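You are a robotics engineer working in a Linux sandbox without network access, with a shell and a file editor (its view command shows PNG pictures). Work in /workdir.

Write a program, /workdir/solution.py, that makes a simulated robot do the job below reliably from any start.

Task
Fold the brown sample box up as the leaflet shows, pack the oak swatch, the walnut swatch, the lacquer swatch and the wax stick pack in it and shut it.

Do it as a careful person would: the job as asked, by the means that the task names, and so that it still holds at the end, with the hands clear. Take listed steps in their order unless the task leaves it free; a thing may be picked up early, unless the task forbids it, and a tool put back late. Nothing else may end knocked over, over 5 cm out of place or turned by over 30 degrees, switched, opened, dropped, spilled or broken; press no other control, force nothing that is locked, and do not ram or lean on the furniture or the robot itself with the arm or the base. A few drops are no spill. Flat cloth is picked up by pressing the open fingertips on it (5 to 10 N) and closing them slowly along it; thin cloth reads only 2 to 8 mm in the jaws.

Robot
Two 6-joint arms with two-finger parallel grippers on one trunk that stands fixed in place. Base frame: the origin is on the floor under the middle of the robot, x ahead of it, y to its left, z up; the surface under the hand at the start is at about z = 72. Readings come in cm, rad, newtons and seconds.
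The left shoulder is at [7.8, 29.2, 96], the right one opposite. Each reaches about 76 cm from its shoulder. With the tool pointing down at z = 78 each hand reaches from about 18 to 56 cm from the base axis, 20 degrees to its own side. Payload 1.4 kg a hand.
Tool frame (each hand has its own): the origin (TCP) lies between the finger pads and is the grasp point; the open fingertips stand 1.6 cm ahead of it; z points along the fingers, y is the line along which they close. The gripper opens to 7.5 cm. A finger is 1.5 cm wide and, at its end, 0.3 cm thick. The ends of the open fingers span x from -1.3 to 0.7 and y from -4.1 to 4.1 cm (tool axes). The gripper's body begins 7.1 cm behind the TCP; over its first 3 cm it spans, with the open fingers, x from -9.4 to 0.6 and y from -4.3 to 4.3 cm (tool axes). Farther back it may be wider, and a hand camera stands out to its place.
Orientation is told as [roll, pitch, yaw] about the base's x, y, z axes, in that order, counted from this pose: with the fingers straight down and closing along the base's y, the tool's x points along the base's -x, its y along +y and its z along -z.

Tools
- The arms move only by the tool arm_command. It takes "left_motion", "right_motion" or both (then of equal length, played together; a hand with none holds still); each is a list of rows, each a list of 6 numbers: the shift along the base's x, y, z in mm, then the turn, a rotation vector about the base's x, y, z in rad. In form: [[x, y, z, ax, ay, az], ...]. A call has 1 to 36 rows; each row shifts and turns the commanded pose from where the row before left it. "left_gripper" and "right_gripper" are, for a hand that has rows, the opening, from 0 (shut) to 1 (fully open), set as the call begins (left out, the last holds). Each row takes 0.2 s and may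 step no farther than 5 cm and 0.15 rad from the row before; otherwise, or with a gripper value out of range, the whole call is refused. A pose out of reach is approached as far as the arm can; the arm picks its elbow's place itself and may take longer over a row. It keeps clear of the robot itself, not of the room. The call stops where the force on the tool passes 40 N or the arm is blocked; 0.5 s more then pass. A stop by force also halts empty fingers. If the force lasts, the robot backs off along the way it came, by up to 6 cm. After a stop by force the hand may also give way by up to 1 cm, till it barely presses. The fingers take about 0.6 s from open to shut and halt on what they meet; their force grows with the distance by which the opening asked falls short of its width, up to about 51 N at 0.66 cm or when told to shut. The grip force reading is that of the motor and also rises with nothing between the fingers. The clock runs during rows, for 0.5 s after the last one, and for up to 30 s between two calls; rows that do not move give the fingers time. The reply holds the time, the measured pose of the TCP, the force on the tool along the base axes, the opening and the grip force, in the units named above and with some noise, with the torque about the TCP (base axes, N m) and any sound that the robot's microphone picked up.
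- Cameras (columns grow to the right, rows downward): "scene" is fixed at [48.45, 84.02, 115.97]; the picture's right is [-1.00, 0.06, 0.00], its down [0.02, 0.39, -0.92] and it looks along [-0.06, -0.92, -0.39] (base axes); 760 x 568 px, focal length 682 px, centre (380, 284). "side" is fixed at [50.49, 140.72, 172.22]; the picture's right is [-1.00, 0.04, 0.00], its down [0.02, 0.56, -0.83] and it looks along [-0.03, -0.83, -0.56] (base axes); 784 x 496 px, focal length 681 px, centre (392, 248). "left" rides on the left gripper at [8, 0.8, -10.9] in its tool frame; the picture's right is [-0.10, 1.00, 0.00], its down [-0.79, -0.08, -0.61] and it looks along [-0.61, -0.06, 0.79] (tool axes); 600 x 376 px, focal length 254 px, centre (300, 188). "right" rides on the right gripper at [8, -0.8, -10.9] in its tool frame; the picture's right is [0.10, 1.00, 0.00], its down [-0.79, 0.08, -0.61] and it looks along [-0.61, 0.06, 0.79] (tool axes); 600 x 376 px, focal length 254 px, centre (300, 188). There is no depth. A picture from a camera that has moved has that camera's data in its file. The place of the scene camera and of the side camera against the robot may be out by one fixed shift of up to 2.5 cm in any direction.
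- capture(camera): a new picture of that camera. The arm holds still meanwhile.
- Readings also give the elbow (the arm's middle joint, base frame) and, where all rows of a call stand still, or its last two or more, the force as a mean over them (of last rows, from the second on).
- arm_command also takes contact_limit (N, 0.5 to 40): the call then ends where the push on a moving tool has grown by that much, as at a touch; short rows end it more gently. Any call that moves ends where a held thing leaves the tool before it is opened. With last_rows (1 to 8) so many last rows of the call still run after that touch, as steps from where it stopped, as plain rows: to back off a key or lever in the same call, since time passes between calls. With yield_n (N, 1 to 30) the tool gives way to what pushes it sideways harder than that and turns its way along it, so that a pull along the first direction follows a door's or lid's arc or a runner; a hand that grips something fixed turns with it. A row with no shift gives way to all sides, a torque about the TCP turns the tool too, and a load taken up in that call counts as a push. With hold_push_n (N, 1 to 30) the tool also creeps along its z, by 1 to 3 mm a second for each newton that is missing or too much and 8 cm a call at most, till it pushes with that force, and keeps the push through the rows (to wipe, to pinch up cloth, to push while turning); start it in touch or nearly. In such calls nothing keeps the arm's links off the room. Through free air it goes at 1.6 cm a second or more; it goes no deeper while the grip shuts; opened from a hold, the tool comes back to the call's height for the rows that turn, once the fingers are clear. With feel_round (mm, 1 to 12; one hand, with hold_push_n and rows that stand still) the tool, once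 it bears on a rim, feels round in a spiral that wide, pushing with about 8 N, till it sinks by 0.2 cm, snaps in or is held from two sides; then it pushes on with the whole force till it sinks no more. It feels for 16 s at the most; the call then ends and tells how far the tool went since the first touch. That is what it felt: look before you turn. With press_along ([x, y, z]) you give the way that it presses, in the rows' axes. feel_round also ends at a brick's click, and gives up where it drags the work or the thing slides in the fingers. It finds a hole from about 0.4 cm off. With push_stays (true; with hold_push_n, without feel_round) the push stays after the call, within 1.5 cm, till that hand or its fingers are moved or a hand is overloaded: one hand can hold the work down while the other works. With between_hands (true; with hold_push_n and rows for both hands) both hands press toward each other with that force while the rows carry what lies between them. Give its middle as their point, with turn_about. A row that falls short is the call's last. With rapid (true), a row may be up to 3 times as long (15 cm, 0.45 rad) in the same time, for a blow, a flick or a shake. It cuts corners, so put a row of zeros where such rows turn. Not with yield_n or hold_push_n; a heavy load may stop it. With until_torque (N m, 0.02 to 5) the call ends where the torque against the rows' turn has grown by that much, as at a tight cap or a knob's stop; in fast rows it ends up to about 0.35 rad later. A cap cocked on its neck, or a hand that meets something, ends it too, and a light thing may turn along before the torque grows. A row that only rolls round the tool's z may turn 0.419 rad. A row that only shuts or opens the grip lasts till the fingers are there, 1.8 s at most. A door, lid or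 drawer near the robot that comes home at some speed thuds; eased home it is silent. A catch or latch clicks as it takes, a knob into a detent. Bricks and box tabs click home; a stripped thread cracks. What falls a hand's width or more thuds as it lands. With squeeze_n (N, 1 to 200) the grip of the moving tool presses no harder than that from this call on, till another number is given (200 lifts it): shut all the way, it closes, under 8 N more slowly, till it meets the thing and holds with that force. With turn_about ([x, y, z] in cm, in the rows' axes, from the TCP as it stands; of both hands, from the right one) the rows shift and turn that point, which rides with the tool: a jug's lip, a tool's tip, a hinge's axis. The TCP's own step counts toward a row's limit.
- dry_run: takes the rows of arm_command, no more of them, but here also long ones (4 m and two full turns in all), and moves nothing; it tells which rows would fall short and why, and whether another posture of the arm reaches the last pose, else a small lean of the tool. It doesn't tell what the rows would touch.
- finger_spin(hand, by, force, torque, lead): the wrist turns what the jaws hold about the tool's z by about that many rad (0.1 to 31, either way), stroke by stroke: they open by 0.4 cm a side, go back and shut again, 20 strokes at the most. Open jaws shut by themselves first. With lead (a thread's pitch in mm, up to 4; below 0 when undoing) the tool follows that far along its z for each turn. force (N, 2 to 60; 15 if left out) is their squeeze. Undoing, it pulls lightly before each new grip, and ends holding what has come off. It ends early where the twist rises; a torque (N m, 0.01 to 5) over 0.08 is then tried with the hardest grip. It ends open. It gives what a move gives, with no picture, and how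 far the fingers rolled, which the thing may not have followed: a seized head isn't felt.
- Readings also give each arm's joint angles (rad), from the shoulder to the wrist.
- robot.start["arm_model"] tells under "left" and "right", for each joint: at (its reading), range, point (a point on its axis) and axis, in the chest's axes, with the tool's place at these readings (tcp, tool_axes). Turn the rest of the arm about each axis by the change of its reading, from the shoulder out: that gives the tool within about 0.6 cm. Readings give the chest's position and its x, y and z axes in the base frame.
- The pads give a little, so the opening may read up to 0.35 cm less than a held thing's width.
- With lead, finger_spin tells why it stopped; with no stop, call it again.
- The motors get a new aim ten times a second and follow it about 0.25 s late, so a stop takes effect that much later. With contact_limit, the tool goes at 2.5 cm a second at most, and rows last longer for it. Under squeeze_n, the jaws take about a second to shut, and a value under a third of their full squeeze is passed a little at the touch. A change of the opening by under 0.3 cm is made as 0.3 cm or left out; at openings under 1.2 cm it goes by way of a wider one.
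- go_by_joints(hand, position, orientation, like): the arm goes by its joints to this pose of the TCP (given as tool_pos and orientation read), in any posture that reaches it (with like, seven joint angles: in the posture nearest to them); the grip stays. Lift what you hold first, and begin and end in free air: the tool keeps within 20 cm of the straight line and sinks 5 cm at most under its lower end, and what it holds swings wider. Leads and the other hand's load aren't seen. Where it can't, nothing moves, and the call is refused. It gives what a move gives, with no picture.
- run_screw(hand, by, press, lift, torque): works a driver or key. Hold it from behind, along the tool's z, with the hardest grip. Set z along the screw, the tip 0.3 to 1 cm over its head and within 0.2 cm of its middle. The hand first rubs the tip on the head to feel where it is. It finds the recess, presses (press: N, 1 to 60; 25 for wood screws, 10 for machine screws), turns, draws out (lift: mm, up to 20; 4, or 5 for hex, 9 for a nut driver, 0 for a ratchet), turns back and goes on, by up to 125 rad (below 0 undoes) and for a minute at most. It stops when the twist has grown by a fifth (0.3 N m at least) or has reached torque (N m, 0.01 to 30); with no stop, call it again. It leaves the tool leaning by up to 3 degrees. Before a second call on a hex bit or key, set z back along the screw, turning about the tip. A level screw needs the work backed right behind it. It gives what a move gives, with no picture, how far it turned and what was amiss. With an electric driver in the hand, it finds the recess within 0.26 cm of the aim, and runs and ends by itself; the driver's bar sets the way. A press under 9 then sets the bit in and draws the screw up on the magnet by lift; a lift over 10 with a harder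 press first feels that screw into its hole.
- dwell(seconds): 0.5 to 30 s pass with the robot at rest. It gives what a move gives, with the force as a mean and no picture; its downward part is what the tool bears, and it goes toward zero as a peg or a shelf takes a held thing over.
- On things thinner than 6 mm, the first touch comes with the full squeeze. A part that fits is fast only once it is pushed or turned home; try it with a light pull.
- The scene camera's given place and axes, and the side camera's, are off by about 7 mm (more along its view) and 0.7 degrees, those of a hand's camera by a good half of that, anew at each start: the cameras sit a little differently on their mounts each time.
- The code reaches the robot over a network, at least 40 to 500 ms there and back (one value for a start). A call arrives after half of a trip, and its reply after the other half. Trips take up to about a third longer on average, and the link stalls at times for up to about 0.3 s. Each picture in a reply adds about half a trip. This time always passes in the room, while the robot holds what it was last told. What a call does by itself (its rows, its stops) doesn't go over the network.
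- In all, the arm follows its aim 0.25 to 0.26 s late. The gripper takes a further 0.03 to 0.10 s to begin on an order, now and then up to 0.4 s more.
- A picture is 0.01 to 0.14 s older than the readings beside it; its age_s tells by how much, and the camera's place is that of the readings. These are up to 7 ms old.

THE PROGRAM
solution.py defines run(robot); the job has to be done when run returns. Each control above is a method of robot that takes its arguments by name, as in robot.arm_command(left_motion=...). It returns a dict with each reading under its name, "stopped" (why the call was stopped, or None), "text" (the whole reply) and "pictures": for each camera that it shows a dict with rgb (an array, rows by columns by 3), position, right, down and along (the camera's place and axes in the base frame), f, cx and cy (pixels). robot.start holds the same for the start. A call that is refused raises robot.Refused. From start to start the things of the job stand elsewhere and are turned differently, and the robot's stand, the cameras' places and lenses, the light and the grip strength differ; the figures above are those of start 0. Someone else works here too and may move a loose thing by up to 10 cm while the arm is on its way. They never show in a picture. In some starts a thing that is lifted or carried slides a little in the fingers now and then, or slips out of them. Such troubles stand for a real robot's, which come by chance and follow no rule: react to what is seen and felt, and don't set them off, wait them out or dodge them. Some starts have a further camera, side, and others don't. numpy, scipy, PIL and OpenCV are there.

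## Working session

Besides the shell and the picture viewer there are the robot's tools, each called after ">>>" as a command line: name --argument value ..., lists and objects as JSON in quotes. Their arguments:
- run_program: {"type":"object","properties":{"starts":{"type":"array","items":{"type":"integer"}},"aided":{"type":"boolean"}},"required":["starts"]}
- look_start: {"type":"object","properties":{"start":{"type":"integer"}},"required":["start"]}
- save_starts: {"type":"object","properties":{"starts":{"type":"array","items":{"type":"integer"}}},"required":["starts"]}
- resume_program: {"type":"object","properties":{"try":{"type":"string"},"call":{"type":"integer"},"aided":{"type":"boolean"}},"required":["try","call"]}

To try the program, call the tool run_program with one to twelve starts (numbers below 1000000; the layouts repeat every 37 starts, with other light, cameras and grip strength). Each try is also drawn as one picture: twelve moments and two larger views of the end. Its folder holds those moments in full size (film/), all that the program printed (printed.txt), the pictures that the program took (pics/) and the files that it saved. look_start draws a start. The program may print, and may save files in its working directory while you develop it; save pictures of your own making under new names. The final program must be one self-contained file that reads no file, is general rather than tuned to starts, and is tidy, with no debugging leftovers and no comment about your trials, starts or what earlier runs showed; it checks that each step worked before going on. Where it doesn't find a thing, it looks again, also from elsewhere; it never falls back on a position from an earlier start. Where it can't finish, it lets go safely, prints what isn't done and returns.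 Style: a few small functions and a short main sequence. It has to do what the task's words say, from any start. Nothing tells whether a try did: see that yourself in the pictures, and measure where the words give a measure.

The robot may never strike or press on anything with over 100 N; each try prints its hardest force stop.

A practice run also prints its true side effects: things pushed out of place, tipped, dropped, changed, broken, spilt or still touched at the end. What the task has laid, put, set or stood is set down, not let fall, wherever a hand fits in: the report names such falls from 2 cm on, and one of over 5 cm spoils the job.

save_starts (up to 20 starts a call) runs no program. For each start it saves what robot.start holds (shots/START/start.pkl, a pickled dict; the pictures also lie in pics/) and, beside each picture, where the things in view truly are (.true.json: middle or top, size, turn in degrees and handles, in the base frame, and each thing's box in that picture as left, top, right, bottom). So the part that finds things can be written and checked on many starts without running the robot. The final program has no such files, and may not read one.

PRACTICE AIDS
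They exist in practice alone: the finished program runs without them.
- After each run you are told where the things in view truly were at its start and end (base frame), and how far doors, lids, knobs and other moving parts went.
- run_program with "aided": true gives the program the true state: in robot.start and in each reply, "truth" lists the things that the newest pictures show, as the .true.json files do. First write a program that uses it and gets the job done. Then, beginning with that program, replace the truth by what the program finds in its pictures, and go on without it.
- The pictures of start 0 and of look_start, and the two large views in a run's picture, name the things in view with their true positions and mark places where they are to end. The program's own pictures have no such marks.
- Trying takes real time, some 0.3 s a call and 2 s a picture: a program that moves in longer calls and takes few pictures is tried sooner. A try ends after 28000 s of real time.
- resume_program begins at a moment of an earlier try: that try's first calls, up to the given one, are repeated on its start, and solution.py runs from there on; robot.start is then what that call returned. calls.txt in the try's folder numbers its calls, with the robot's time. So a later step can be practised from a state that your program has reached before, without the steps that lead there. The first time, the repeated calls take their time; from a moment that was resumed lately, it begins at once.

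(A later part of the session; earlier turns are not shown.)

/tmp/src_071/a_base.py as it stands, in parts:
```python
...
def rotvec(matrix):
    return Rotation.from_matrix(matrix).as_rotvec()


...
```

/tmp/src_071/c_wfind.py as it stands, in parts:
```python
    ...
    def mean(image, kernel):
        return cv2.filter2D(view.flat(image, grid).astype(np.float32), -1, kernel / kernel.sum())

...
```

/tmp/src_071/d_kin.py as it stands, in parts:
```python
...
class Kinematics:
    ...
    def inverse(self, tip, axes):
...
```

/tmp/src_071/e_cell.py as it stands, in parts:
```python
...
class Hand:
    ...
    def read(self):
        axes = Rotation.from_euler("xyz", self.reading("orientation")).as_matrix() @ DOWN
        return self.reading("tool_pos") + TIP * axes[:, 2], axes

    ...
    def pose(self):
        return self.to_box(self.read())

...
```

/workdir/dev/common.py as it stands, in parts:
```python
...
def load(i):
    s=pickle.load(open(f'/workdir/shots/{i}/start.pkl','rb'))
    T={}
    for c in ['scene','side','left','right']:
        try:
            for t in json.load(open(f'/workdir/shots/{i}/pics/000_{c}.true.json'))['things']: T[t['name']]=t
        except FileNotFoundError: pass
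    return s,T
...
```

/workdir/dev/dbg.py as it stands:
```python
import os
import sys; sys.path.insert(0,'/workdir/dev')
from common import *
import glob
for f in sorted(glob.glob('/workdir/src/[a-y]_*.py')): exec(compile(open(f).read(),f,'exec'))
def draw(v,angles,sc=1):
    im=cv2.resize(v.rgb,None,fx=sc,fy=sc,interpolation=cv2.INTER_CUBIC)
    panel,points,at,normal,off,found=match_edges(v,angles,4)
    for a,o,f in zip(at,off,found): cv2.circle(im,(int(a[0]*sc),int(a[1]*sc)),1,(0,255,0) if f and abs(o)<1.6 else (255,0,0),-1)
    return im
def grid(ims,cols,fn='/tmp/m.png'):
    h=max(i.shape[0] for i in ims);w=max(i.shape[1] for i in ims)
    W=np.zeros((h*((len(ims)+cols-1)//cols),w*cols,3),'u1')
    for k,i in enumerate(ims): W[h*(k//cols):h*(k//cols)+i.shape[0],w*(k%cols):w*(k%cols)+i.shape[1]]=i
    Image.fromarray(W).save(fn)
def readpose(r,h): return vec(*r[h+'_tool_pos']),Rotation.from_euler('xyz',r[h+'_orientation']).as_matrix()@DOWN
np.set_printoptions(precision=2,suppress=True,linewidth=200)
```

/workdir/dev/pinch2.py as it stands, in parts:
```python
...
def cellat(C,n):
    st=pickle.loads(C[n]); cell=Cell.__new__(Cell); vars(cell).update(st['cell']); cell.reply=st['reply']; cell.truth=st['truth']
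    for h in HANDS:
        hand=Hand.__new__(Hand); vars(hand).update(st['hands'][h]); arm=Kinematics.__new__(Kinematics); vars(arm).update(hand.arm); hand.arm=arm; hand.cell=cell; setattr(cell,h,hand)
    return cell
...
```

```bash
cd /workdir; python3 dev/pinch4.py 071; for s in 3 4; do echo == $s; grep -n -A14 -m3 -- '--- pinch wingL' runs/071_start$s/log.txt | cut -c1-170 | grep -v TXT | head -40; done
```

```text
inner l 10 |l-3.2 |l-2.2 c 5.5 Fz 25 Fo -2 sh 1.0 w7.5 |l-2.7 c 5.0 Fz 25 Fo -1 sh 1.0 w6.5 g19 > 42
inner l 10 |l-3.5 |l-2.3 c 5.3 Fz 26 Fo -1 sh 1.0 w7.5 |l-2.5 c 4.9 Fz 26 Fo -0 sh 1.0 w6.7 g17 > 6
inner l 14 |l-3.4 |l-2.1 c 3.2 Fz 26 Fo -2 sh 0.5 w7.5 |l-2.5 c 2.7 Fz 25 Fo -1 sh 0.8 w6.4 g19 > 46
inner l 14 |l-3.8 |l-2.2 c 3.2 Fz 26 Fo -3 sh 0.6 w7.5 |l-2.5 c 2.8 Fz 25 Fo -1 sh 0.8 w6.8 g20 > 4
inner l 17 |l-3.9 |l-2.0 c 2.8 Fz 28 Fo -3 sh 0.4 w7.5 |l-2.2 c 2.3 Fz 27 Fo -1 sh 0.7 w6.7 g20 > 43
inner l 22 |l-3.5 |l-1.6 c 6.9 Fz 27 Fo -2 sh 1.0 w7.5 |l-1.9 c 6.5 Fz 26 Fo -0 sh 0.8 w6.7 g18 > 8
inner l 26 |l-3.5 |l-1.7 c 2.3 Fz 27 Fo  1 sh 0.7 w7.5 |l-2.0 c 1.8 Fz 27 Fo -0 sh 0.8 w6.5 g20 > 41
inner l 34 |l-3.6 |l-2.0 c 1.8 Fz 28 Fo -2 sh 0.5 w7.5 |l-2.3 c 1.3 Fz 27 Fo -0 sh 0.9 w6.7 g21 > 6
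inner l t0 |l-3.1 |l-1.7 c 3.9 Fz 25 Fo -3 sh 0.5 w7.5 |l-2.0 c 3.4 Fz 25 Fo -2 sh 0.7 w6.5 g19 > 43
inner l t0 |l-3.2 |l-1.8 c 3.9 Fz 26 Fo -1 sh 0.5 w7.4 |l-2.1 c 3.5 Fz 26 Fo -1 sh 0.6 w6.4 g18 > 2
inner l t0 |l-3.7 |l-1.8 c 4.0 Fz 25 Fo -4 sh 0.4 w7.5 |l-2.1 c 3.6 Fz 24 Fo -2 sh 0.7 w6.5 g18 > 0
inner l t3 |l-3.4 |l-2.3 c 3.2 Fz 26 Fo -0 sh 1.0 w7.5 |l-2.6 c 2.8 Fz 25 Fo -1 sh 1.0 w6.6 g16 > 44
inner l t4 |l-3.4 |l-1.6 c 4.4 Fz 29 Fo -1 sh 0.5 w7.4 |l-1.8 c 3.9 Fz 28 Fo -0 sh 0.7 w6.5 g20 > 44
inner l t6 |l-3.7 |l-1.8 c 2.4 Fz 26 Fo -5 sh 0.0 w7.5 |l-2.0 c 1.9 Fz 27 Fo -1 sh 0.8 w6.7 g17 > 42
sideL l 10 |l-3.3 |l-1.9 c 5.4 Fz 25 Fo -1 sh 1.0 w7.5 |l-2.5 c 5.0 Fz 26 Fo -0 sh 1.0 w6.5 g20 > 8
sideL l 14 |l-3.2 |l-2.0 c 6.9 Fz 26 Fo -1 sh 1.0 w7.5 |l-2.4 c 6.5 Fz 27 Fo -1 sh 0.9 w6.5 g20 > 11
sideL l 17 |l-3.6 |l-2.2 c 2.2 Fz 29 Fo -0 sh 0.8 w7.5 |l-2.5 c 1.7 Fz 28 Fo -1 sh 0.8 w6.7 g20 > 17
sideL l 22 |l-3.3 |l-2.2 c 3.7 Fz 27 Fo -0 sh 1.0 w7.5 |l-2.5 c 3.3 Fz 27 Fo  0 sh 0.9 w6.6 g18 > 44
sideL l 26 |l-3.1 |l-1.7 c 3.9 Fz 30 Fo -0 sh 0.8 w7.5 |l-2.0 c 3.5 Fz 29 Fo  1 sh 0.9 w6.6 g19 > 43
sideL l 29 |l-3.2 |l-1.8 c 7.4 Fz 27 Fo -1 sh 1.0 w7.5 |l-2.0 c 6.9 Fz 25 Fo -1 sh 1.1 w6.5 g19 > 17
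sideL l 29 |l-7.0 |l-2.5 c 7.2 Fz 25 Fo -8 sh-1.0 w7.4 |l-0.3 c 6.7 Fz 24 Fo -2 sh-0.1 w4.3 g 7 > 0
sideL l 29 |l-7.0 |l-2.6 c 7.5 Fz 26 Fo -7 sh-1.0 w7.4 |l-0.1 c 7.1 Fz 24 Fo -2 sh 0.2 w4.2 g12 > 0
sideL l 29 |l-7.1 |l-2.7 c 7.4 Fz 25 Fo -8 sh-1.1 w7.4 |l 0.5 c 7.0 Fz 26 Fo -1 sh-0.3 w1.8 g 9 > 2
sideL l 29 |l-7.2 |l-2.9 c 6.7 Fz 25 Fo -8 sh-1.1 w7.4 |l-0.2 c 6.2 Fz 23 Fo -3 sh 0.1 w4.4 g 9 > 4
sideL l 29 |l-7.3 |l-2.8 c 3.8 Fz 25 Fo -7 sh-0.9 w7.4 |l 0.0 c 3.3 Fz 25 Fo -4 sh-0.9 w3.8 g 1 > 2
sideL l 34 |l-3.2 |l-1.9 c 0.9 Fz 26 Fo -3 sh 0.6 w7.5 |l-2.2 c 0.5 Fz 27 Fo -1 sh 1.0 w6.6 g20 > 19
sideL l t0 |l-3.2 |l-2.3 c 1.7 Fz 25 Fo -0 sh 1.1 w7.5 |l-2.6 c 1.2 Fz 26 Fo  0 sh 0.9 w6.4 g20 > 15
sideL l t4 |l-3.4 |l-2.1 c 4.0 Fz 30 Fo -2 sh 0.7 w7.4 |l-2.3 c 3.5 Fz 30 Fo  1 sh 0.9 w6.6 g19 > 49
sideL l t6 |l-3.5 |l-2.2 c 5.5 Fz 28 Fo -1 sh 1.0 w7.5 |l-2.4 c 5.0 Fz 28 Fo -0 sh 1.0 w6.5 g17 > 43
sideL r t3 |l-3.7 |l-2.2 c-3.1 Fz 26 Fo -1 sh 1.0 w7.5 |l-2.5 c-3.6 Fz 26 Fo  1 sh 1.1 w6.8 g16 > 52
sideR r 10 |l-3.9 |l-1.2 c10.6 Fz 29 Fo -4 sh-0.0 w7.4 |l-1.3 c10.1 Fz 27 Fo  1 sh 1.0 w6.5 g20 > 34
sideR r 14 |l-3.5 |l-1.2 c 8.0 Fz 30 Fo -3 sh-0.2 w7.4 |l-1.5 c 7.5 Fz 29 Fo  0 sh 0.8 w6.7 g22 > 42
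sideR r 17 |l-3.6 |l-1.3 c11.8 Fz 28 Fo -7 sh-1.0 w7.4 |l-1.2 c11.3 Fz 29 Fo -0 sh 0.7 w6.2 g19 > 18
sideR r 22 |l-3.8 |l-0.8 c14.9 Fz 20 Fo -8 sh-1.1 w7.4 |l-0.8 c14.8 Fz 23 Fo -3 sh 0.5 w6.2 g17 > 7
sideR r 26 |l-3.5 |l-1.1 c15.0 Fz 25 Fo -7 sh-1.0 w7.4 |l-0.7 c14.6 Fz 26 Fo -0 sh 1.1 w6.2 g20 > 43
sideR r 29 |l-3.9 |l-1.7 c 6.2 Fz 25 Fo -2 sh 0.5 w7.4 |l-1.9 c 5.8 Fz 26 Fo -1 sh 0.8 w6.8 g20 > 43
sideR r 34 |l-3.3 |l-1.2 c11.4 Fz 28 Fo  0 sh 1.0 w7.5 |l-1.5 c10.8 Fz 28 Fo -1 sh 0.8 w6.6 g21 > 22
sideR r t0 |l-3.6 |l-1.4 c 9.9 Fz 28 Fo -1 sh 0.4 w7.4 |l-1.6 c 9.3 Fz 29 Fo  1 sh 0.9 w6.7 g18 > 45
sideR r t3 |l-3.8 |l-1.0 c14.8 Fz 23 Fo -6 sh-1.0 w7.4 |l-0.7 c14.8 Fz 22 Fo -1 sh 0.8 w6.5 g17 > 50
sideR r t4 |l-3.8 |l-0.7 c13.2 Fz 25 Fo -3 sh-0.1 w7.4 |l-0.6 c13.1 Fz 27 Fo  1 sh 1.1 w6.6 g20 > 47
sideR r t6 |l-3.5 |l-1.2 c 8.1 Fz 28 Fo -1 sh 0.8 w7.5 |l-1.5 c 7.6 Fz 25 Fo  0 sh 1.1 w6.2 g17 > 46
tuck r 10 |l-0.5 |l-0.0 c 0.1 Fz 28 Fo -3 sh 1.1 w7.5 |l-0.8 c-0.4 Fz 28 Fo -0 sh 1.1 w6.5 g20 > 46
tuck r 14 |l-0.4 |l-0.2 c-0.8 Fz 29 Fo  1 sh 1.1 w7.5 |l-0.6 c-1.3 Fz 29 Fo -0 sh 1.1 w6.5 g21 > 0
tuck r 14 |l-0.7 |l-0.4 c-0.7 Fz 28 Fo -1 sh 1.0 w7.5 |l-1.0 c-1.2 Fz 27 Fo -1 sh 1.0 w6.6 g21 > 0
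tuck r 14 |l-0.8 |l-0.3 c-0.8 Fz 28 Fo -0 sh 1.0 w7.5 |l-0.8 c-1.3 Fz 28 Fo  0 sh 1.1 w6.5 g22 > 0
tuck r 14 |l-0.8 |l-0.4 c-0.9 Fz 30 Fo  0 sh 1.1 w7.5 |l-1.0 c-1.4 Fz 30 Fo -0 sh 1.1 w6.5 g21 > 12
tuck r 17 |l-3.3 |l-1.8 c-1.9 Fz 26 Fo -1 sh 0.3 w7.5 |l-2.0 c-2.4 Fz 26 Fo  1 sh 1.1 w6.6 g20 > 49
tuck r 22 |l-1.2 |l 0.0 c 0.7 Fz 23 Fo -1 sh 1.1 w7.5 |l-0.2 c 0.2 Fz 24 Fo -0 sh 1.1 w6.6 g18 > 49
tuck r 26 |l-3.7 |l-1.4 c 0.1 Fz 27 Fo -3 sh 0.4 w7.4 |l-1.6 c-0.4 Fz 27 Fo  1 sh 1.0 w6.7 g18 > 49
tuck r 34 |l-0.6 |l-0.2 c-1.1 Fz 28 Fo -0 sh 1.0 w7.4 |l-0.8 c-1.6 Fz 26 Fo -1 sh 1.1 w6.3 g20 > 45
tuck r t0 |l-1.0 |l-0.7 c 0.6 Fz 28 Fo -1 sh 1.0 w7.5 |l-1.2 c 0.1 Fz 28 Fo  0 sh 1.1 w6.6 g20 > 52
tuck r t0 |l-1.1 |l-0.7 c 0.5 Fz 30 Fo  0 sh 1.0 w7.5 |l-1.3 c-0.0 Fz 28 Fo -1 sh 1.1 w6.5 g20 > 0
tuck r t0 |l-1.2 |l-0.6 c 0.7 Fz 29 Fo -1 sh 1.0 w7.5 |l-0.9 c 0.2 Fz 27 Fo -0 sh 1.1 w6.4 g20 > 0
tuck r t0 |l-1.2 |l-0.7 c 0.5 Fz 28 Fo -1 sh 1.0 w7.5 |l-1.1 c-0.0 Fz 28 Fo -0 sh 1.0 w6.6 g20 > 0
tuck r t0 |l-1.3 |l-1.0 c 0.4 Fz 27 Fo -2 sh 1.0 w7.5 |l-1.3 c-0.1 Fz 28 Fo  1 sh 1.1 w6.6 g20 > 0
tuck r t0 |l-1.4 |l-1.0 c 0.3 Fz 29 Fo  0 sh 1.0 w7.5 |l-1.3 c-0.2 Fz 28 Fo -1 sh 1.1 w6.5 g19 > 0
tuck r t3 |l-1.2 |l-0.9 c-0.6 Fz 23 Fo -1 sh 1.2 w7.5 |l-1.1 c-1.1 Fz 24 Fo -0 sh 1.1 w6.5 g17 > 54
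tuck r t4 |l-0.1 |l 0.4 c 1.6 Fz 30 Fo  0 sh 1.0 w7.5 |l 0.4 c 1.1 Fz 28 Fo -1 sh 1.1 w6.6 g20 > 0
tuck r t4 |l-0.1 |l 1.0 c 1.7 Fz 27 Fo -1 sh 1.1 w7.5 |l 0.9 c 1.2 Fz 29 Fo -0 sh 1.0 w6.5 g19 > 0
tuck r t4 |l-0.2 |l 0.6 c 1.9 Fz 28 Fo -2 sh 1.0 w7.5 |l 0.5 c 1.3 Fz 27 Fo -1 sh 1.0 w6.5 g19 > 0
tuck r t4 |l-0.2 |l 0.8 c 1.7 Fz 28 Fo -1 sh 1.0 w7.5 |l 0.2 c 1.2 Fz 27 Fo -3 sh 1.0 w6.5 g20 > 0
tuck r t4 |l-0.3 |l 0.4 c 1.8 Fz 29 Fo -1 sh 1.0 w7.5 |l-0.1 c 1.3 Fz 28 Fo -0 sh 1.1 w6.5 g20 > 0
tuck r t4 |l-0.3 |l 0.5 c 1.4 Fz 27 Fo -2 sh 1.1 w7.5 |l 0.1 c 0.9 Fz 28 Fo  0 sh 1.0 w6.6 g20 > 0
tuck r t4 |l-0.4 |l 0.5 c 1.6 Fz 29 Fo -1 sh 1.0 w7.5 |l-0.1 c 1.1 Fz 29 Fo -1 sh 1.1 w6.5 g19 > 0
tuck r t4 |l-0.4 |l 0.5 c 1.8 Fz 29 Fo -1 sh 1.1 w7.5 |l 0.1 c 1.2 Fz 29 Fo -0 sh 1.1 w6.5 g20 > 50
tuck r t4 |l-0.5 |l 0.5 c 1.6 Fz 30 Fo -1 sh 1.0 w7.5 |l 0.2 c 1.1 Fz 30 Fo -0 sh 1.1 w6.4 g19 > 0
tuck r t4 |l-0.5 |l 0.6 c 1.8 Fz 28 Fo -1 sh 1.1 w7.5 |l 0.3 c 1.3 Fz 28 Fo -1 sh 1.0 w6.5 g20 > 2
tuck r t6 |l-3.7 |l-1.3 c-0.1 Fz 26 Fo -4 sh-0.0 w7.4 |l-1.8 c-0.7 Fz 25 Fo -3 sh 0.3 w6.1 g14 > 55
wingL r 10 |l-1.1 |l-1.1 c-2.6 Fz 26 Fo  0 sh 1.1 w7.5 |l-1.6 c-3.1 Fz 26 Fo  0 sh 1.1 w6.5 g20 > 22
wingL r 14 |l-0.4 |l-0.3 c 0.3 Fz 30 Fo  0 sh 1.1 w7.5 |l-0.3 c-0.3 Fz 29 Fo -0 sh 1.1 w6.5 g21 > 0
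wingL r 14 |l-0.8 |l-0.8 c 0.2 Fz 29 Fo -1 sh 1.0 w7.5 |l-1.2 c-0.4 Fz 28 Fo -0 sh 1.1 w6.4 g20 > 20
wingL r 17 |l-1.2 |l-1.1 c-2.5 Fz 28 Fo  1 sh 1.1 w7.5 |l-1.5 c-3.0 Fz 27 Fo -1 sh 1.1 w6.5 g20 > 20
wingL r 22 |l-0.7 |l-1.0 c-5.1 Fz 23 Fo  1 sh 1.1 w7.5 |l-1.0 c-5.7 Fz 23 Fo  2 sh 1.2 w6.2 g17 > 0
wingL r 22 |l-0.9 |l-0.8 c-4.9 Fz 24 Fo  2 sh 1.2 w7.5 |l-0.9 c-5.5 Fz 24 Fo  2 sh 1.2 w6.4 g17 > 0
wingL r 22 |l-0.9 |l-1.0 c-5.1 Fz 23 Fo  1 sh 1.2 w7.5 |l-0.9 c-5.7 Fz 23 Fo  0 sh 1.1 w6.6 g17 > 0
wingL r 22 |l-0.9 |l-1.0 c-5.2 Fz 24 Fo  3 sh 1.2 w7.5 |l-1.1 c-5.8 Fz 22 Fo  1 sh 1.1 w6.5 g17 > 0
wingL r 22 |l-1.0 |l-1.1 c-5.1 Fz 23 Fo  1 sh 1.1 w7.5 |l-1.1 c-5.7 Fz 24 Fo -0 sh 1.0 w6.5 g18 > 7
wingL r 22 |l-1.2 |l-1.1 c-5.1 Fz 22 Fo  2 sh 1.2 w7.5 |l-1.3 c-5.7 Fz 21 Fo -0 sh 1.0 w6.2 g17 > 0
wingL r 26 |l-1.4 |l-1.4 c-3.2 Fz 25 Fo  0 sh 1.1 w7.5 |l-1.4 c-3.8 Fz 25 Fo -1 sh 1.2 w6.3 g19 > 0
wingL r 26 |l-1.5 |l-1.5 c-3.0 Fz 25 Fo  0 sh 1.2 w7.5 |l-2.1 c-3.6 Fz 25 Fo  0 sh 1.1 w6.4 g19 > 15
wingL r 26 |l-1.5 |l-1.5 c-3.2 Fz 24 Fo  0 sh 1.1 w7.5 |l-1.6 c-3.8 Fz 26 Fo -0 sh 1.1 w6.4 g20 > 0
wingL r 34 |l-1.4 |l-1.2 c-1.7 Fz 29 Fo -0 sh 1.1 w7.5 |l-1.7 c-2.2 Fz 28 Fo -1 sh 1.0 w6.5 g21 > 6
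wingL r t0 |l-1.1 |l-0.9 c 0.5 Fz 32 Fo -1 sh 1.0 w7.5 |l-1.3 c-0.0 Fz 28 Fo -1 sh 1.1 w6.7 g19 > 23
wingL r t3 |l-0.7 |l-0.9 c-5.1 Fz 23 Fo  1 sh 1.2 w7.5 |l-1.2 c-5.7 Fz 23 Fo -2 sh 1.0 w6.4 g17 > 0
wingL r t3 |l-0.8 |l-0.8 c-5.1 Fz 22 Fo  1 sh 1.2 w7.5 |l-1.1 c-5.7 Fz 23 Fo  1 sh 1.3 w6.3 g17 > 0
wingL r t3 |l-0.8 |l-0.9 c-5.4 Fz 25 Fo  1 sh 1.1 w7.5 |l-1.5 c-6.0 Fz 24 Fo -1 sh 1.0 w6.5 g17 > 26
wingL r t3 |l-0.8 |l-1.0 c-5.3 Fz 24 Fo  1 sh 1.1 w7.5 |l-1.2 c-5.8 Fz 24 Fo  0 sh 1.2 w6.3 g17 > 0
wingL r t3 |l-0.8 |l-1.0 c-5.4 Fz 24 Fo  2 sh 1.2 w7.5 |l-1.2 c-6.0 Fz 24 Fo -1 sh 1.0 w6.4 g16 > 0
wingL r t3 |l-0.9 |l-0.8 c-5.1 Fz 22 Fo  2 sh 1.2 w7.5 |l-1.6 c-5.7 Fz 22 Fo -1 sh 1.0 w6.4 g17 > 0
wingL r t3 |l-0.9 |l-0.8 c-5.4 Fz 24 Fo  1 sh 1.1 w7.5 |l-1.2 c-5.9 Fz 23 Fo -0 sh 1.0 w6.3 g17 > 0
wingL r t3 |l-0.9 |l-0.9 c-5.0 Fz 24 Fo  1 sh 1.2 w7.5 |l-1.4 c-5.6 Fz 26 Fo  2 sh 1.2 w6.6 g17 > 0
wingL r t3 |l-0.9 |l-0.9 c-5.2 Fz 23 Fo -0 sh 1.1 w7.5 |l-1.3 c-5.8 Fz 23 Fo  1 sh 1.2 w6.3 g17 > 0
wingL r t3 |l-0.9 |l-1.0 c-5.6 Fz 24 Fo  0 sh 1.1 w7.5 |l-1.0 c-6.2 Fz 25 Fo  1 sh 1.1 w6.4 g17 > 0
wingL r t3 |l-0.9 |l-1.1 c-5.4 Fz 25 Fo  1 sh 1.2 w7.5 |l-1.1 c-6.0 Fz 24 Fo -1 sh 1.0 w6.3 g16 > 0
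wingL r t3 |l-1.0 |l-0.7 c-5.1 Fz 22 Fo  2 sh 1.2 w7.5 |l-1.4 c-5.6 Fz 23 Fo  1 sh 1.1 w6.3 g16 > 0
wingL r t3 |l-1.0 |l-1.0 c-5.1 Fz 24 Fo  2 sh 1.3 w7.5 |l-1.5 c-5.7 Fz 24 Fo  1 sh 1.1 w6.4 g17 > 0
wingL r t3 |l-1.0 |l-1.1 c-5.1 Fz 24 Fo  2 sh 1.2 w7.5 |l-1.3 c-5.7 Fz 23 Fo  0 sh 1.1 w6.4 g17 > 0
wingL r t3 |l-1.0 |l-1.1 c-5.4 Fz 24 Fo  2 sh 1.2 w7.5 |l-1.3 c-6.0 Fz 23 Fo -1 sh 1.0 w6.4 g16 > 0
wingL r t3 |l-1.2 |l-1.1 c-5.0 Fz 25 Fo  1 sh 1.1 w7.5 |l-1.3 c-5.6 Fz 26 Fo  0 sh 1.0 w6.5 g16 > 0
wingL r t3 |l-1.3 |l-1.3 c-5.3 Fz 25 Fo  1 sh 1.2 w7.5 |l-1.4 c-5.9 Fz 24 Fo  0 sh 1.1 w6.4 g17 > 0
wingL r t4 |l 0.0 |l 0.3 c 0.6 Fz 29 Fo -3 sh 1.1 w7.5 |l 0.2 c-0.0 Fz 30 Fo -2 sh 1.0 w6.5 g20 > 0
wingL r t4 |l-0.0 |l 0.2 c-0.0 Fz 31 Fo -2 sh 1.0 w7.5 |l 0.0 c-0.6 Fz 30 Fo -2 sh 1.0 w6.6 g20 > 0
wingL r t4 |l-0.1 |l 0.2 c-0.5 Fz 28 Fo -2 sh 1.0 w7.5 |l-0.1 c-1.1 Fz 28 Fo -2 sh 1.0 w6.5 g20 > 0
wingL r t4 |l-0.1 |l 0.3 c 0.8 Fz 29 Fo -2 sh 1.0 w7.5 |l-0.1 c 0.2 Fz 27 Fo -1 sh 1.1 w6.6 g20 > 0
wingL r t4 |l-0.1 |l-0.1 c-0.5 Fz 30 Fo -2 sh 1.0 w7.5 |l-0.4 c-1.1 Fz 30 Fo -1 sh 1.0 w6.7 g18 > 0
wingL r t4 |l-0.2 |l 0.2 c 0.4 Fz 32 Fo -2 sh 1.0 w7.5 |l-0.1 c-0.2 Fz 30 Fo -1 sh 1.1 w6.7 g18 > 0
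wingL r t4 |l-0.2 |l-0.1 c-0.0 Fz 33 Fo -2 sh 1.0 w7.5 |l-0.2 c-0.6 Fz 31 Fo -1 sh 1.0 w6.7 g21 > 0
wingL r t4 |l-0.2 |l-0.3 c-0.5 Fz 29 Fo -2 sh 1.0 w7.5 |l-0.5 c-1.1 Fz 28 Fo -2 sh 1.0 w6.7 g20 > 0
wingL r t4 |l-0.2 |l-0.4 c 0.4 Fz 30 Fo -2 sh 1.0 w7.5 |l-0.3 c-0.2 Fz 32 Fo -1 sh 1.0 w6.5 g20 > 17
wingL r t4 |l-0.3 |l 0.3 c 0.2 Fz 30 Fo -2 sh 1.1 w7.5 |l-0.1 c-0.4 Fz 29 Fo -1 sh 1.1 w6.6 g20 > 0
wingL r t4 |l-0.3 |l-0.1 c 0.1 Fz 32 Fo -1 sh 1.0 w7.5 |l-0.3 c-0.5 Fz 30 Fo -0 sh 1.0 w6.9 g20 > 0
wingL r t4 |l-0.4 |l-0.3 c-0.5 Fz 29 Fo -1 sh 1.1 w7.5 |l-0.6 c-1.0 Fz 30 Fo -1 sh 1.0 w6.6 g19 > 0
wingL r t4 |l-0.4 |l-0.4 c 0.3 Fz 29 Fo -2 sh 1.0 w7.5 |l-0.5 c-0.3 Fz 30 Fo -2 sh 0.9 w6.6 g20 > 3
wingL r t6 |l-6.9 |l-5.5 c 0.8 Fz 25 Fo -5 sh-1.1 w7.4 |l-2.4 c 0.2 Fz 20 Fo -2 sh 0.2 w4.7 g 5 > 2
wingL r t6 |l-6.9 |l-5.8 c 0.2 Fz 26 Fo -6 sh-1.1 w7.4 |l-2.8 c-0.4 Fz 23 Fo  0 sh 0.5 w4.5 g 7 > 8
wingL r t6 |l-7.0 |l-6.3 c-0.7 Fz 23 Fo -6 sh-1.1 w7.4 |l-2.8 c-1.3 Fz 22 Fo -4 sh-0.8 w4.8 g 1 > 3
wingL r t6 |l-7.1 |l-5.9 c 0.5 Fz 23 Fo -5 sh-1.0 w7.4 |l-2.8 c-0.1 Fz 22 Fo -3 sh-0.4 w4.9 g 2 > 2
wingR r 10 |l-6.9 |l-4.1 c14.2 Fz 26 Fo -5 sh-1.0 w7.4 |l-1.3 c14.1 Fz 28 Fo  0 sh 0.7 w4.6 g19 > 44
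wingR r 14 |l-6.3 |l-4.0 c12.6 Fz 25 Fo -5 sh-0.9 w7.4 |l-1.7 c12.2 Fz 26 Fo -1 sh 0.6 w4.8 g13 > 42
wingR r 17 |l-4.1 |l-1.6 c12.8 Fz 23 Fo -6 sh-1.0 w7.4 |l-0.7 c12.6 Fz 24 Fo -2 sh 0.7 w5.6 g18 > 45
wingR r 22 |l-6.0 |l-4.0 c15.3 Fz 10 Fo -7 sh-1.0 w7.5 |l-0.8 c15.3 Fz 11 Fo -4 sh 0.8 w4.7 g 2 > 44
wingR r 26 |l-3.6 |l-0.6 c13.8 Fz 22 Fo -7 sh-1.1 w7.4 |l 0.1 c13.7 Fz 24 Fo -0 sh 0.8 w5.8 g19 > 44
wingR r 34 |l-6.1 |l-4.4 c12.7 Fz 24 Fo -5 sh-0.9 w7.4 |l-1.4 c12.6 Fz 26 Fo  1 sh 0.8 w4.7 g18 > 44
wingR r t0 |l-5.7 |l-3.3 c13.9 Fz 24 Fo -5 sh-1.0 w7.4 |l-1.0 c13.4 Fz 25 Fo -0 sh 0.8 w4.9 g19 > 44
wingR r t3 |l-5.9 |l-3.8 c14.2 Fz 15 Fo -6 sh-1.0 w7.4 |l-0.8 c14.1 Fz 18 Fo -1 sh 1.0 w4.3 g 8 > 45
wingR r t3 |l-6.0 |l-4.0 c14.1 Fz 16 Fo -4 sh-1.0 w7.4 |l-1.2 c14.0 Fz 18 Fo -2 sh 0.8 w4.8 g13 > 4
wingR r t4 |l-6.7 |l-4.8 c14.4 Fz 23 Fo -5 sh-0.9 w7.4 |l-1.5 c13.8 Fz 24 Fo -1 sh 0.6 w4.3 g13 > 44
wingR r t6 |l-3.0 |l-1.2 c13.4 Fz 24 Fo -5 sh-1.0 w7.4 |l-0.5 c13.2 Fz 25 Fo -1 sh 1.0 w6.6 g17 > 56
== 3
301:--- pinch wingL right 1.5 1 10
302-look 479 r 0.84 off [-0.2,-0.4,-0.2] [-1.2,3.5,-1.8] boxerr [0.3,-0.3] 0.5
303-  trim 482 [0.38,-0.42,0.88] [-0.02,-0.06,0.05] [0.7,-1.7,-0.6]
304-  felt 485 1.0 -0.06 [1.58,0.65,2.8]
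305-  shut 487 r tip [-8.8,20.8,-0.3] w 6.51 g 16 F [0,1,26]  boxerr [0.3,-0.3] 0.5
306-  rolled 488 r tip [-5.4,21.0,1.0] w 1.65 g 0 F [1,-2,19]  boxerr [0.2,-0.2] 0.5
307-look 491 r 0.81 off [-0.1,-0.4,-0.3] [-1.3,3.6,-1.8] boxerr [0.3,-0.3] 0.6 wingL 3/0
308:--- pinch wingL right 1.5 1 10
309-look 493 r 0.82 off [-0.2,-0.4,-0.1] [-1.1,3.4,-1.8] boxerr [0.5,-0.2] 0.7
310-  trim 498 [0.56,-0.5,0.74] [-0.13,-0.01,0.01] [0.2,-2.1,-0.6]
311-  felt 501 1.0 0.06 [0.2,-0.36,4.2]
312-  shut 503 r tip [-8.6,20.9,-0.4] w 6.63 g 17 F [-2,0,26]  boxerr [0.5,-0.2] 0.7
313-  rolled 504 r tip [-5.2,21.1,0.9] w 1.68 g 0 F [3,-2,19]  boxerr [0.4,-0.3] 0.7
314-look 507 r 0.81 off [-0.2,-0.4,-0.2] [-1.3,3.6,-1.8] boxerr [0.3,-0.3] 0.7 wingL 7/0
315:--- pinch wingL right 1.5 1 10
316-look 509 r 0.84 off [-0.2,-0.5,-0.1] [-1.2,3.5,-1.8] boxerr [0.4,-0.3] 0.7
317-  trim 512 [0.24,-0.7,0.9] [0.05,0.08,-0.08] [0.2,-2.2,-0.6]
318-  felt 515 1.0 0.04 [0.0,0.73,3.4]
319-  shut 517 r tip [-8.7,20.8,-0.4] w 6.36 g 17 F [1,1,22]  boxerr [0.4,-0.3] 0.7
320-  rolled 518 r tip [-5.1,20.8,0.5] w 0.0 g 13 F [1,-1,12]  boxerr [0.3,-0.3] 1.7
321-look 521 r 0.79 off [-0.2,-0.5,-0.2] [-1.2,3.5,-1.8] boxerr [0.3,-0.4] 0.5 wingL 9/0
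322---- pinch wingL right 1.5 1 10
323-look 523 r 0.84 off [-0.2,-0.5,-0.1] [-1.3,3.5,-1.8] boxerr [0.5,-0.3] 0.7
324-  trim 526 [0.28,-0.6,0.85] [0.04,0.03,-0.0] [0.0,-2.1,-0.7]
325-  felt 529 1.0 0.09 [-0.17,0.99,3.0]
326-  shut 531 r tip [-8.8,20.8,-0.4] w 6.27 g 17 F [-1,-1,23]  boxerr [0.5,-0.3] 0.7
327-  rolled 532 r tip [-5.5,20.8,0.9] w 1.38 g 0 F [2,-1,17]  boxerr [0.4,-0.4] 0.7
328-look 535 r 0.8 off [-0.2,-0.5,-0.2] [-1.2,3.6,-1.8] boxerr [0.3,-0.3] 0.5 wingL 9/0
329---- pinch wingL right 1.5 1 10
== 4
219:--- pinch wingL right 1.5 1 10
220-look 385 r 0.84 off [0.7,0.7,0.0] [-1.5,-0.6,3.0] boxerr [-0.2,0.6] -0.3
221-  trim 388 [-0.58,-1.26,0.81] [-0.03,0.0,0.0] [0.9,-3.4,-0.6]
222-  felt 390 0.55 0.13 [0.06,-0.63,3.5]
223-  shut 392 r tip [-8.7,21.0,-0.2] w 6.74 g 20 F [2,0,28]  boxerr [-0.2,0.6] -0.3
224-  rolled 393 r tip [-4.3,21.1,-0.4] w 0.0 g 4 F [-4,0,9]  boxerr [0.2,0.4] -1.3
225-look 396 r 0.84 off [0.7,0.6,-0.0] [-1.6,-0.6,3.0] boxerr [0.1,0.5] -0.6 wingL 4/1
226:--- pinch wingL right 1.5 1 10
227-look 398 r 0.82 off [0.7,0.5,0.1] [-1.4,-1.1,3.0] boxerr [0.2,0.6] -0.5
228-  trim 400 [-0.38,-1.17,0.72] [-0.06,-0.02,0.08] [0.9,-3.4,-0.7]
229-  felt 402 0.55 0.26 [-0.04,1.3,4.7]
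230-  shut 404 r tip [-8.7,21.0,-0.3] w 6.59 g 20 F [2,0,30] wingL=2 boxerr [0.1,0.5] -0.5
231-  rolled 405 r tip [-4.7,21.1,-0.2] w 0.84 g 0 F [-4,0,13]  boxerr [0.6,0.3] -0.5
232-look 408 r 0.82 off [0.8,0.5,0.0] [-1.6,-0.7,3.0] boxerr [0.1,0.3] 0.1 wingL 7/0
233:--- pinch wingL right -0.5 1 10
234-look 410 r 0.82 off [0.7,0.4,0.1] [-1.7,-1.0,3.0] boxerr [-0.0,0.4] -0.3
235-  trim 412 [-0.38,-1.27,0.65] [-0.0,0.01,0.04] [0.8,-3.6,-0.3]
236-  felt 414 0.55 0.21 [-0.14,1.26,4.9]
237-  shut 416 r tip [-8.7,19.0,-0.3] w 6.86 g 20 F [0,-1,30]  boxerr [-0.0,0.4] -0.3
238-  rolled 417 r tip [-5.0,19.2,-0.1] w 1.55 g 0 F [-5,1,12]  boxerr [0.3,0.2] -1.3
239-look 420 r 0.83 off [0.8,0.4,0.1] [-1.7,-1.1,3.0] boxerr [0.2,0.2] -0.7 wingL 10/1
240---- pinch wingL right -0.5 1 10
241-look 422 r 0.82 off [0.8,0.3,0.1] [-1.7,-1.0,3.0] boxerr [0.2,0.3] -0.6
242-  trim 424 [-0.42,-1.16,0.79] [-0.02,-0.06,0.05] [0.7,-3.4,-0.7]
243-  felt 426 0.55 0.19 [-0.38,1.04,6.1]
244-  shut 428 r tip [-8.7,19.1,-0.2] w 6.59 g 20 F [1,0,29]  boxerr [0.2,0.3] -0.6
245-  rolled 429 r tip [-4.3,19.3,-0.5] w 0.0 g 40 F [-3,-1,10]  boxerr [0.7,0.0] -0.6
246-look 432 r 0.84 off [0.8,0.3,0.0] [-1.6,-1.0,3.0] boxerr [0.3,0.2] -0.0 wingL 12/1
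247---- roll wingL 123.79 right -0.5 15 -1
```

```bash
cd /workdir; python3 - <<'E'
import re,glob,collections,numpy as np
D=collections.defaultdict(list)
for d in sorted(glob.glob('runs/071_*')):
    cur=''
    for l in open(d+'/log.txt'):
        if l.startswith('---'): cur=' '.join(l.split()[1:3]) if l.split()[1] in('pinch','roll','press') else l.split()[1]; w=l.split()
        m=re.match(r'  trim (\d+) (\S+) (\S+) (\S+)',l)
        if m: D[cur].append(eval(m[4]))
for k,v in sorted(D.items()):
    v=np.array(v); print('%-16s %3d'%(k,len(v)),v.mean(0).round(1),v.std(0).round(1),np.abs(v).max(0))
E
python3 - <<'E'
import pickle,numpy as np
exec(open('/workdir/dev/pinch2.py').read().split("if __name__")[0])
# joint-space lag at trims
import re,glob
for s in (3,4,6,22):
    d='/workdir/runs/071_start%d'%s
    C=pickle.load(open(d+'/cps.pkl','rb')); L=open(d+'/log.txt').read(); out={'left':[],'right':[]}
    for m in re.finditer(r'^look (\d+) (\w)',L,re.M):
        n=int(m[1]); 
        if n not in C: continue
        c=cellat(C,n); h=c.left if m[2]=='l' else c.right
        if h.pose[0][2]<4: continue
        out[h.name].append(np.degrees(h.arm.inverse(*h.command)-h.arm.inverse(*h.read())))
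    for k,v in out.items():
        v=np.array(v); print(s,k,len(v),'med',np.median(v,0).round(1),'p10',np.percentile(v,10,0).round(1),'p90',np.percentile(v,90,0).round(1))
E
```

```text
carry            216 [0.2 0.2 0.1] [0.6 0.7 0.4] [2.3 2.8 1.9]
close             52 [-0.6  1.   0.4] [1.1 1.9 0.9] [3.6 4.6 2.9]
lift              10 [ 0.  -0.1 -0.3] [0.4 0.3 0.5] [0.6 0.9 1.1]
pinch inner       16 [-0.  -0.2 -0.3] [0.2 0.5 0.4] [0.5 1.2 1.1]
pinch sideL       29 [-0.1  1.6 -1.3] [0.3 1.9 1.5] [0.7 3.9 3.2]
pinch sideR       13 [-0.1 -0.1 -0. ] [0.3 0.2 0.2] [0.6 0.4 0.4]
pinch tuck        28 [-2.4 -0.3 -0.2] [1.  1.  0.5] [3.4 3.1 1.9]
pinch wingL       54 [-0.1 -1.7 -0.2] [0.9 1.9 1. ] [1.9 3.6 2.6]
pinch wingR       16 [ 0.5 -2.  -0. ] [1.4 1.  0.9] [3.6 3.2 1.9]
press sideL        2 [-0.2 -0.1 -0. ] [0.2 0.  0.2] [0.3 0.1 0.2]
press sideR       26 [-0.  -0.1  0. ] [0.3 0.2 0.2] [0.6 0.6 0.5]
press wingL        9 [ 0.3 -1.6 -0.1] [1.3 1.2 0.6] [3.3 3.2 1.2]
press wingR       10 [ 0.  -1.  -0.2] [0.7 1.3 0.3] [1.5 3.  0.8]
raise             11 [ 0.3 -0.9 -0.2] [0.6 1.4 0.4] [1.1 3.6 0.8]
roll bearL        10 [ 0.  -0.1 -0.2] [0.2 0.2 0.3] [0.6 0.3 0.7]
roll bearR        10 [ 0.  -0.1 -0.1] [0.4 0.3 0.3] [0.6 0.6 0.7]
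roll fearL        10 [-0.3 -0.2 -0.2] [0.5 0.8 0.4] [1.3 2.2 1.1]
roll fearR        11 [ 0.2  0.2 -0. ] [0.6 1.  0.4] [1.8 3.  0.8]
roll inner        10 [ 0.  -0.1 -0.3] [0.3 0.3 0.6] [0.5 0.6 1.8]
roll sideL        37 [-0.3  3.5 -0.8] [0.8 2.4 1. ] [2.1 5.7 3.1]
roll sideR        15 [-0.1 -0.   0.1] [0.5 0.2 0.2] [1.4 0.4 0.5]
roll tuck         10 [-1.9 -0.2  0.2] [1.3 1.  1. ] [3.2 2.  3.2]
roll wingL        15 [ 0.3 -0.1 -1. ] [0.7 2.1 0.7] [1.6 4.5 2.1]
roll wingR        13 [-0.1 -0.5 -0.7] [0.6 1.5 0.9] [1.7 3.7 2.3]
shut              15 [-0.4  0.3  0.1] [1.1 0.4 0.4] [2.4 1.4 0.9]
steer            184 [ 0.1 -0.2  0. ] [0.7 1.3 0.7] [3.6 4.  3.3]
3 left 17 med [ 0.1  0.1 -0.1 -0.1  0.   0.1] p10 [ 0.  -0.5 -0.8 -0.9 -0.2 -0.2] p90 [0.3 0.6 0.5 0.4 0.3 0.4]
3 right 102 med [ 0.1  0.3 -0.5  1.3 -0.3  0.3] p10 [-0.3 -0.6 -3.  -0.5 -0.9 -0.3] p90 [0.4 0.9 0.4 4.5 0.5 0.9]
4 left 22 med [ 0.2 -0.2  0.2 -0.1  0.1  0.4] p10 [-0.1 -0.6 -0.6 -0.9 -0.  -0. ] p90 [0.3 0.6 0.7 0.3 0.4 0.6]
4 right 94 med [ 0.3  2.6 -6.5  5.6 -0.9  0.6] p10 [-0.2 -0.6 -7.9 -0.1 -2.8 -0.2] p90 [ 1.3  3.8 -0.   7.4  0.3  2.1]
6 left 23 med [-0.1  0.2 -0.1  0.1 -0.1 -0.1] p10 [-0.2 -0.5 -1.1 -0.3 -0.4 -0.5] p90 [0.2 0.7 0.3 0.6 0.1 0.2]
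6 right 73 med [ 0.4 -0.4 -0.2 -0.   0.1 -0. ] p10 [-0.2 -2.6 -3.2 -1.3 -0.7 -0.5] p90 [2.1 0.5 0.6 1.5 2.5 0.3]
22 left 33 med [ 0.   0.5 -1.2  1.  -0.2 -0.1] p10 [-0.2 -0.4 -4.7 -0.3 -0.8 -0.5] p90 [ 0.8  1.5 -0.1  5.   2.2  0.3]
22 right 96 med [ 0.  -0.  -0.7  0.8 -0.4 -0.1] p10 [-0.8 -0.9 -4.5 -0.3 -2.8 -1. ] p90 [0.4 0.8 0.1 5.5 0.3 0.5]
```

```bash
cd /workdir; python3 - <<'E'
import pickle,numpy as np
exec(open('/workdir/dev/pinch2.py').read().split("if __name__")[0])
import re,glob
allok=[]
for s in (0,3,4,6,10,14,17,22,26,29,34):
    d='/workdir/runs/071_start%d'%s
    C=pickle.load(open(d+'/cps.pkl','rb')); L=open(d+'/log.txt').read(); last={'left':0,'right':0}; o=[]
    stops=[(int(m[1]),m[2][:34]) for m in re.finditer(r'^STOP (\d+) (.*)',L,re.M)]+[(int(m[1]),'oor') for m in re.finditer(r'^TXT (\d+) .*out of reach',L,re.M)]
    prev={'left':0,'right':0}
    for m in re.finditer(r'^look (\d+) (\w)',L,re.M):
        n=int(m[1])
        if n not in C: continue
        c=cellat(C,n); h=c.left if m[2]=='l' else c.right
        if h.pose[0][2]<4: continue
        e=np.degrees(np.linalg.norm(rotvec(h.command[1]@h.read()[1].T))); p=h.command[0]-h.read()[0]
        if e<1.2: allok.append([e,*p])
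        if abs(e-last[h.name])>1.3: o.append('  %s %d err %.1f pos %s after %s'%(h.name[0],n,e,p.round(1),[x for x in stops if prev[h.name]<x[0]<=n][-2:]))
        last[h.name]=e; prev[h.name]=n
    print(s); print(*o,sep='\n')
a=np.array(allok); print(np.percentile(a,[5,50,90,97],axis=0).round(2))
E
```

```text
0
  r 490 err 2.3 pos [0.3 0.8 0.3] after [(475, 'stopped in row 3 (left hand): the '), (477, 'stopped in row 2 (left hand): the ')]
3
  l 464 err 2.0 pos [ 0.4 -0.6  0.7] after [(431, 'stopped in row 2 (left hand): the '), (438, 'stopped in row 14 (left hand): the')]
  r 755 err 2.4 pos [-0.1 -0.1  0.9] after []
  r 877 err 1.1 pos [0.3 0.2 0.3] after [(874, 'oor')]
  l 944 err 0.2 pos [ 0.1 -0.2 -0.1] after [(885, 'oor'), (887, 'oor')]
4
  r 349 err 3.5 pos [0.8 0.9 0.6] after [(337, 'stopped in row 3 (left hand): the '), (339, 'stopped in row 2 (left hand): the ')]
6
  r 414 err 4.2 pos [1.1 0.9 0.8] after [(399, 'stopped in row 3 (left hand): the '), (401, 'stopped in row 2 (left hand): the ')]
  r 572 err 1.0 pos [0.3 0.2 0.1] after [(569, 'oor')]
10
  r 447 err 2.9 pos [0.8 0.8 1. ] after [(432, 'stopped in row 2 (left hand): the '), (434, 'stopped in row 2 (left hand): the ')]
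  r 504 err 5.1 pos [0.8 0.1 1.7] after [(499, 'oor')]
  r 611 err 0.8 pos [-0.  -0.1  0.1] after [(608, 'stopped in row 2 (right hand): the')]
14
  r 363 err 2.9 pos [0.7 0.7 0.5] after [(348, 'stopped in row 4 (left hand): the ')]
17
  l 122 err 1.6 pos [-0.3  0.6  0.8] after [(118, 'stopped in row 6 (left hand): the ')]
  r 422 err 4.0 pos [1.2 0.9 0.8] after [(409, 'stopped in row 3 (left hand): the '), (411, 'stopped in row 2 (left hand): the ')]
  r 516 err 2.2 pos [-0.3  0.5  0.4] after [(505, 'stopped in row 2 (left hand): the ')]
  r 573 err 0.7 pos [ 0.  -0.1 -0.2] after [(570, 'oor')]
22
  l 231 err 2.6 pos [ 0.3 -0.8  1. ] after [(221, 'stopped in row 5 (right hand): the')]
  l 345 err 0.5 pos [ 0.  -0.1 -0.2] after [(332, 'oor'), (334, 'oor')]
  r 478 err 2.8 pos [0.2 0.7 0.8] after [(463, 'stopped in row 3 (left hand): the '), (465, 'stopped in row 2 (left hand): the ')]
  r 803 err 1.4 pos [0.3 0.2 0.4] after [(800, 'stopped in row 2 (right hand): the')]
  l 912 err 2.3 pos [ 0.8 -0.6  0.6] after [(882, 'stopped in row 1 (left hand): the ')]
  r 1125 err 4.5 pos [-1.7  1.   0.7] after []
  r 1148 err 0.9 pos [0.1 0.2 0.4] after []
26
  r 402 err 2.8 pos [0.7 0.6 0.6] after [(384, 'stopped in row 2 (right hand): the')]
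  l 408 err 2.3 pos [ 0.9  0.1 -0.2] after [(384, 'stopped in row 2 (right hand): the')]
  r 550 err 0.5 pos [0.1 0.2 0.1] after [(543, 'stopped in row 3 (right hand): the')]
29
  l 150 err 5.0 pos [-0.3  1.7 -0. ] after [(146, 'stopped in row 12 (left hand): the')]
34
  r 448 err 2.5 pos [-0.6  0.5  0.3] after [(433, 'stopped in row 3 (left hand): the '), (435, 'stopped in row 2 (left hand): the ')]
[[ 0.17 -0.19 -0.26 -0.27]
 [ 0.5   0.05  0.01  0.09]
 [ 0.87  0.26  0.23  0.37]
 [ 1.09  0.34  0.3   0.48]]
```

```bash
cd /workdir; python3 - <<'E'
import pickle,numpy as np
np.set_printoptions(precision=2,suppress=True,linewidth=200)
for s,a,b in ((4,335,346),(6,397,404),(26,380,386)):
    H=pickle.load(open('/workdir/runs/071_start%d/hist.pkl'%s,'rb')); print(s)
    for n,name,kw,r in H:
        if a<=n<=b and 'right_tool_pos' in r:
            print(n,{k[0]:(len(v),np.sum(v,0).round(2).tolist()) for k,v in kw.items() if 'motion' in k and k[0]=='r'},[k[0] for k in kw if 'motion' in k],r['right_tool_pos'],r['right_orientation'],r['right_contact_force'],(r['stopped'] or '')[:70])
E
```

```text
4
335 {} ['l'] [34.48, -14.92, 73.35] [0.445, -0.01, -1.058] [-2.3, 0.0, 20.5] 
336 {} ['l'] [34.48, -14.92, 73.35] [0.445, -0.01, -1.058] [-1.3, -0.9, 19.4] 
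337 {} ['l'] [35.35, -14.32, 74.03] [0.49, 0.005, -1.06] [-1.1, -0.2, -0.2] stopped in row 3 (left hand): the held thing left the tool; the comman
338 {'r': (13, [-82.65, -46.82, -45.56, -0.23, 0.29, 0.01])} ['r', 'l'] [34.28, -15.18, 73.16] [0.422, -0.017, -1.061] [-1.8, -2.0, 25.2] 
339 {} ['l'] [35.31, -14.38, 74.01] [0.476, -0.002, -1.061] [-0.3, -0.3, 0.8] stopped in row 2 (left hand): the held thing left the tool; the comman
340 {'r': (13, [-82.25, -46.22, -45.36, -0.21, 0.29, 0.01])} ['r', 'l'] [34.19, -15.12, 72.99] [0.422, -0.016, -1.061] [-1.6, -1.9, 26.0] 
341 {} [] [34.19, -15.11, 72.99] [0.422, -0.016, -1.059] [-1.6, -1.8, 26.7] 
342 {} ['l'] [34.19, -15.1, 72.99] [0.422, -0.016, -1.059] [-3.1, -2.1, 28.1] 
343 {} ['l'] [34.19, -15.1, 72.99] [0.422, -0.016, -1.059] [-2.3, -1.7, 26.8] 
344 {} ['l'] [34.19, -15.09, 72.99] [0.422, -0.016, -1.059] [-2.5, -1.8, 26.6] 
345 {} ['l'] [34.2, -15.09, 72.99] [0.422, -0.016, -1.059] [-2.4, -2.1, 27.7] 
346 {} ['l'] [34.2, -15.08, 72.99] [0.424, -0.014, -1.059] [-3.5, -2.0, 28.5] 
6
397 {} ['l'] [35.19, -13.45, 73.22] [-0.494, -0.394, 2.29] [-1.4, 0.1, 19.1] 
398 {} ['l'] [35.19, -13.45, 73.21] [-0.494, -0.395, 2.29] [-1.5, 0.3, 20.1] 
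399 {} ['l'] [36.05, -12.68, 73.96] [-0.555, -0.393, 2.33] [1.0, -0.4, -0.2] stopped in row 3 (left hand): the held thing left the tool; the comman
400 {'r': (13, [-79.86, -50.25, -47.24, -0.23, 0.31, -0.07])} ['r', 'l'] [34.81, -13.46, 72.93] [-0.47, -0.4, 2.269] [-3.9, -2.0, 26.0] 
401 {} ['l'] [36.03, -12.53, 74.03] [-0.548, -0.396, 2.318] [0.3, -0.1, 0.9] stopped in row 2 (left hand): the held thing left the tool; the comman
402 {'r': (13, [-79.66, -51.75, -47.94, -0.23, 0.3, -0.06])} ['r', 'l'] [34.83, -13.36, 72.86] [-0.457, -0.402, 2.264] [-7.0, -2.9, 33.5] 
403 {} [] [34.82, -13.34, 72.87] [-0.457, -0.403, 2.265] [-4.6, -2.7, 28.4] 
404 {} ['l'] [34.83, -13.34, 72.87] [-0.457, -0.403, 2.265] [-4.4, -1.7, 29.7] 
26
380 {} ['l'] [33.43, -14.53, 73.88] [-0.573, -0.359, 2.4] [-2.1, -0.1, 22.0] 
381 {} ['l'] [33.43, -14.53, 73.88] [-0.573, -0.361, 2.4] [-2.9, -0.2, 22.3] 
382 {} ['l'] [33.42, -14.53, 73.88] [-0.573, -0.361, 2.4] [-2.3, -0.6, 23.2] 
383 {} ['l'] [33.43, -14.54, 73.88] [-0.573, -0.361, 2.398] [-2.5, -0.4, 22.3] 
384 {} ['l'] [34.16, -13.91, 74.7] [-0.629, -0.347, 2.431] [-0.4, -0.8, 0.7] stopped in row 2 (right hand): the force on the tool passed its limit 
385 {} ['l'] [33.9, -14.14, 74.48] [-0.611, -0.349, 2.421] [0.2, 0.3, -0.1] 
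386 {} ['l'] [33.9, -14.14, 74.48] [-0.611, -0.349, 2.421] [0.0, -0.1, 1.5] 
```

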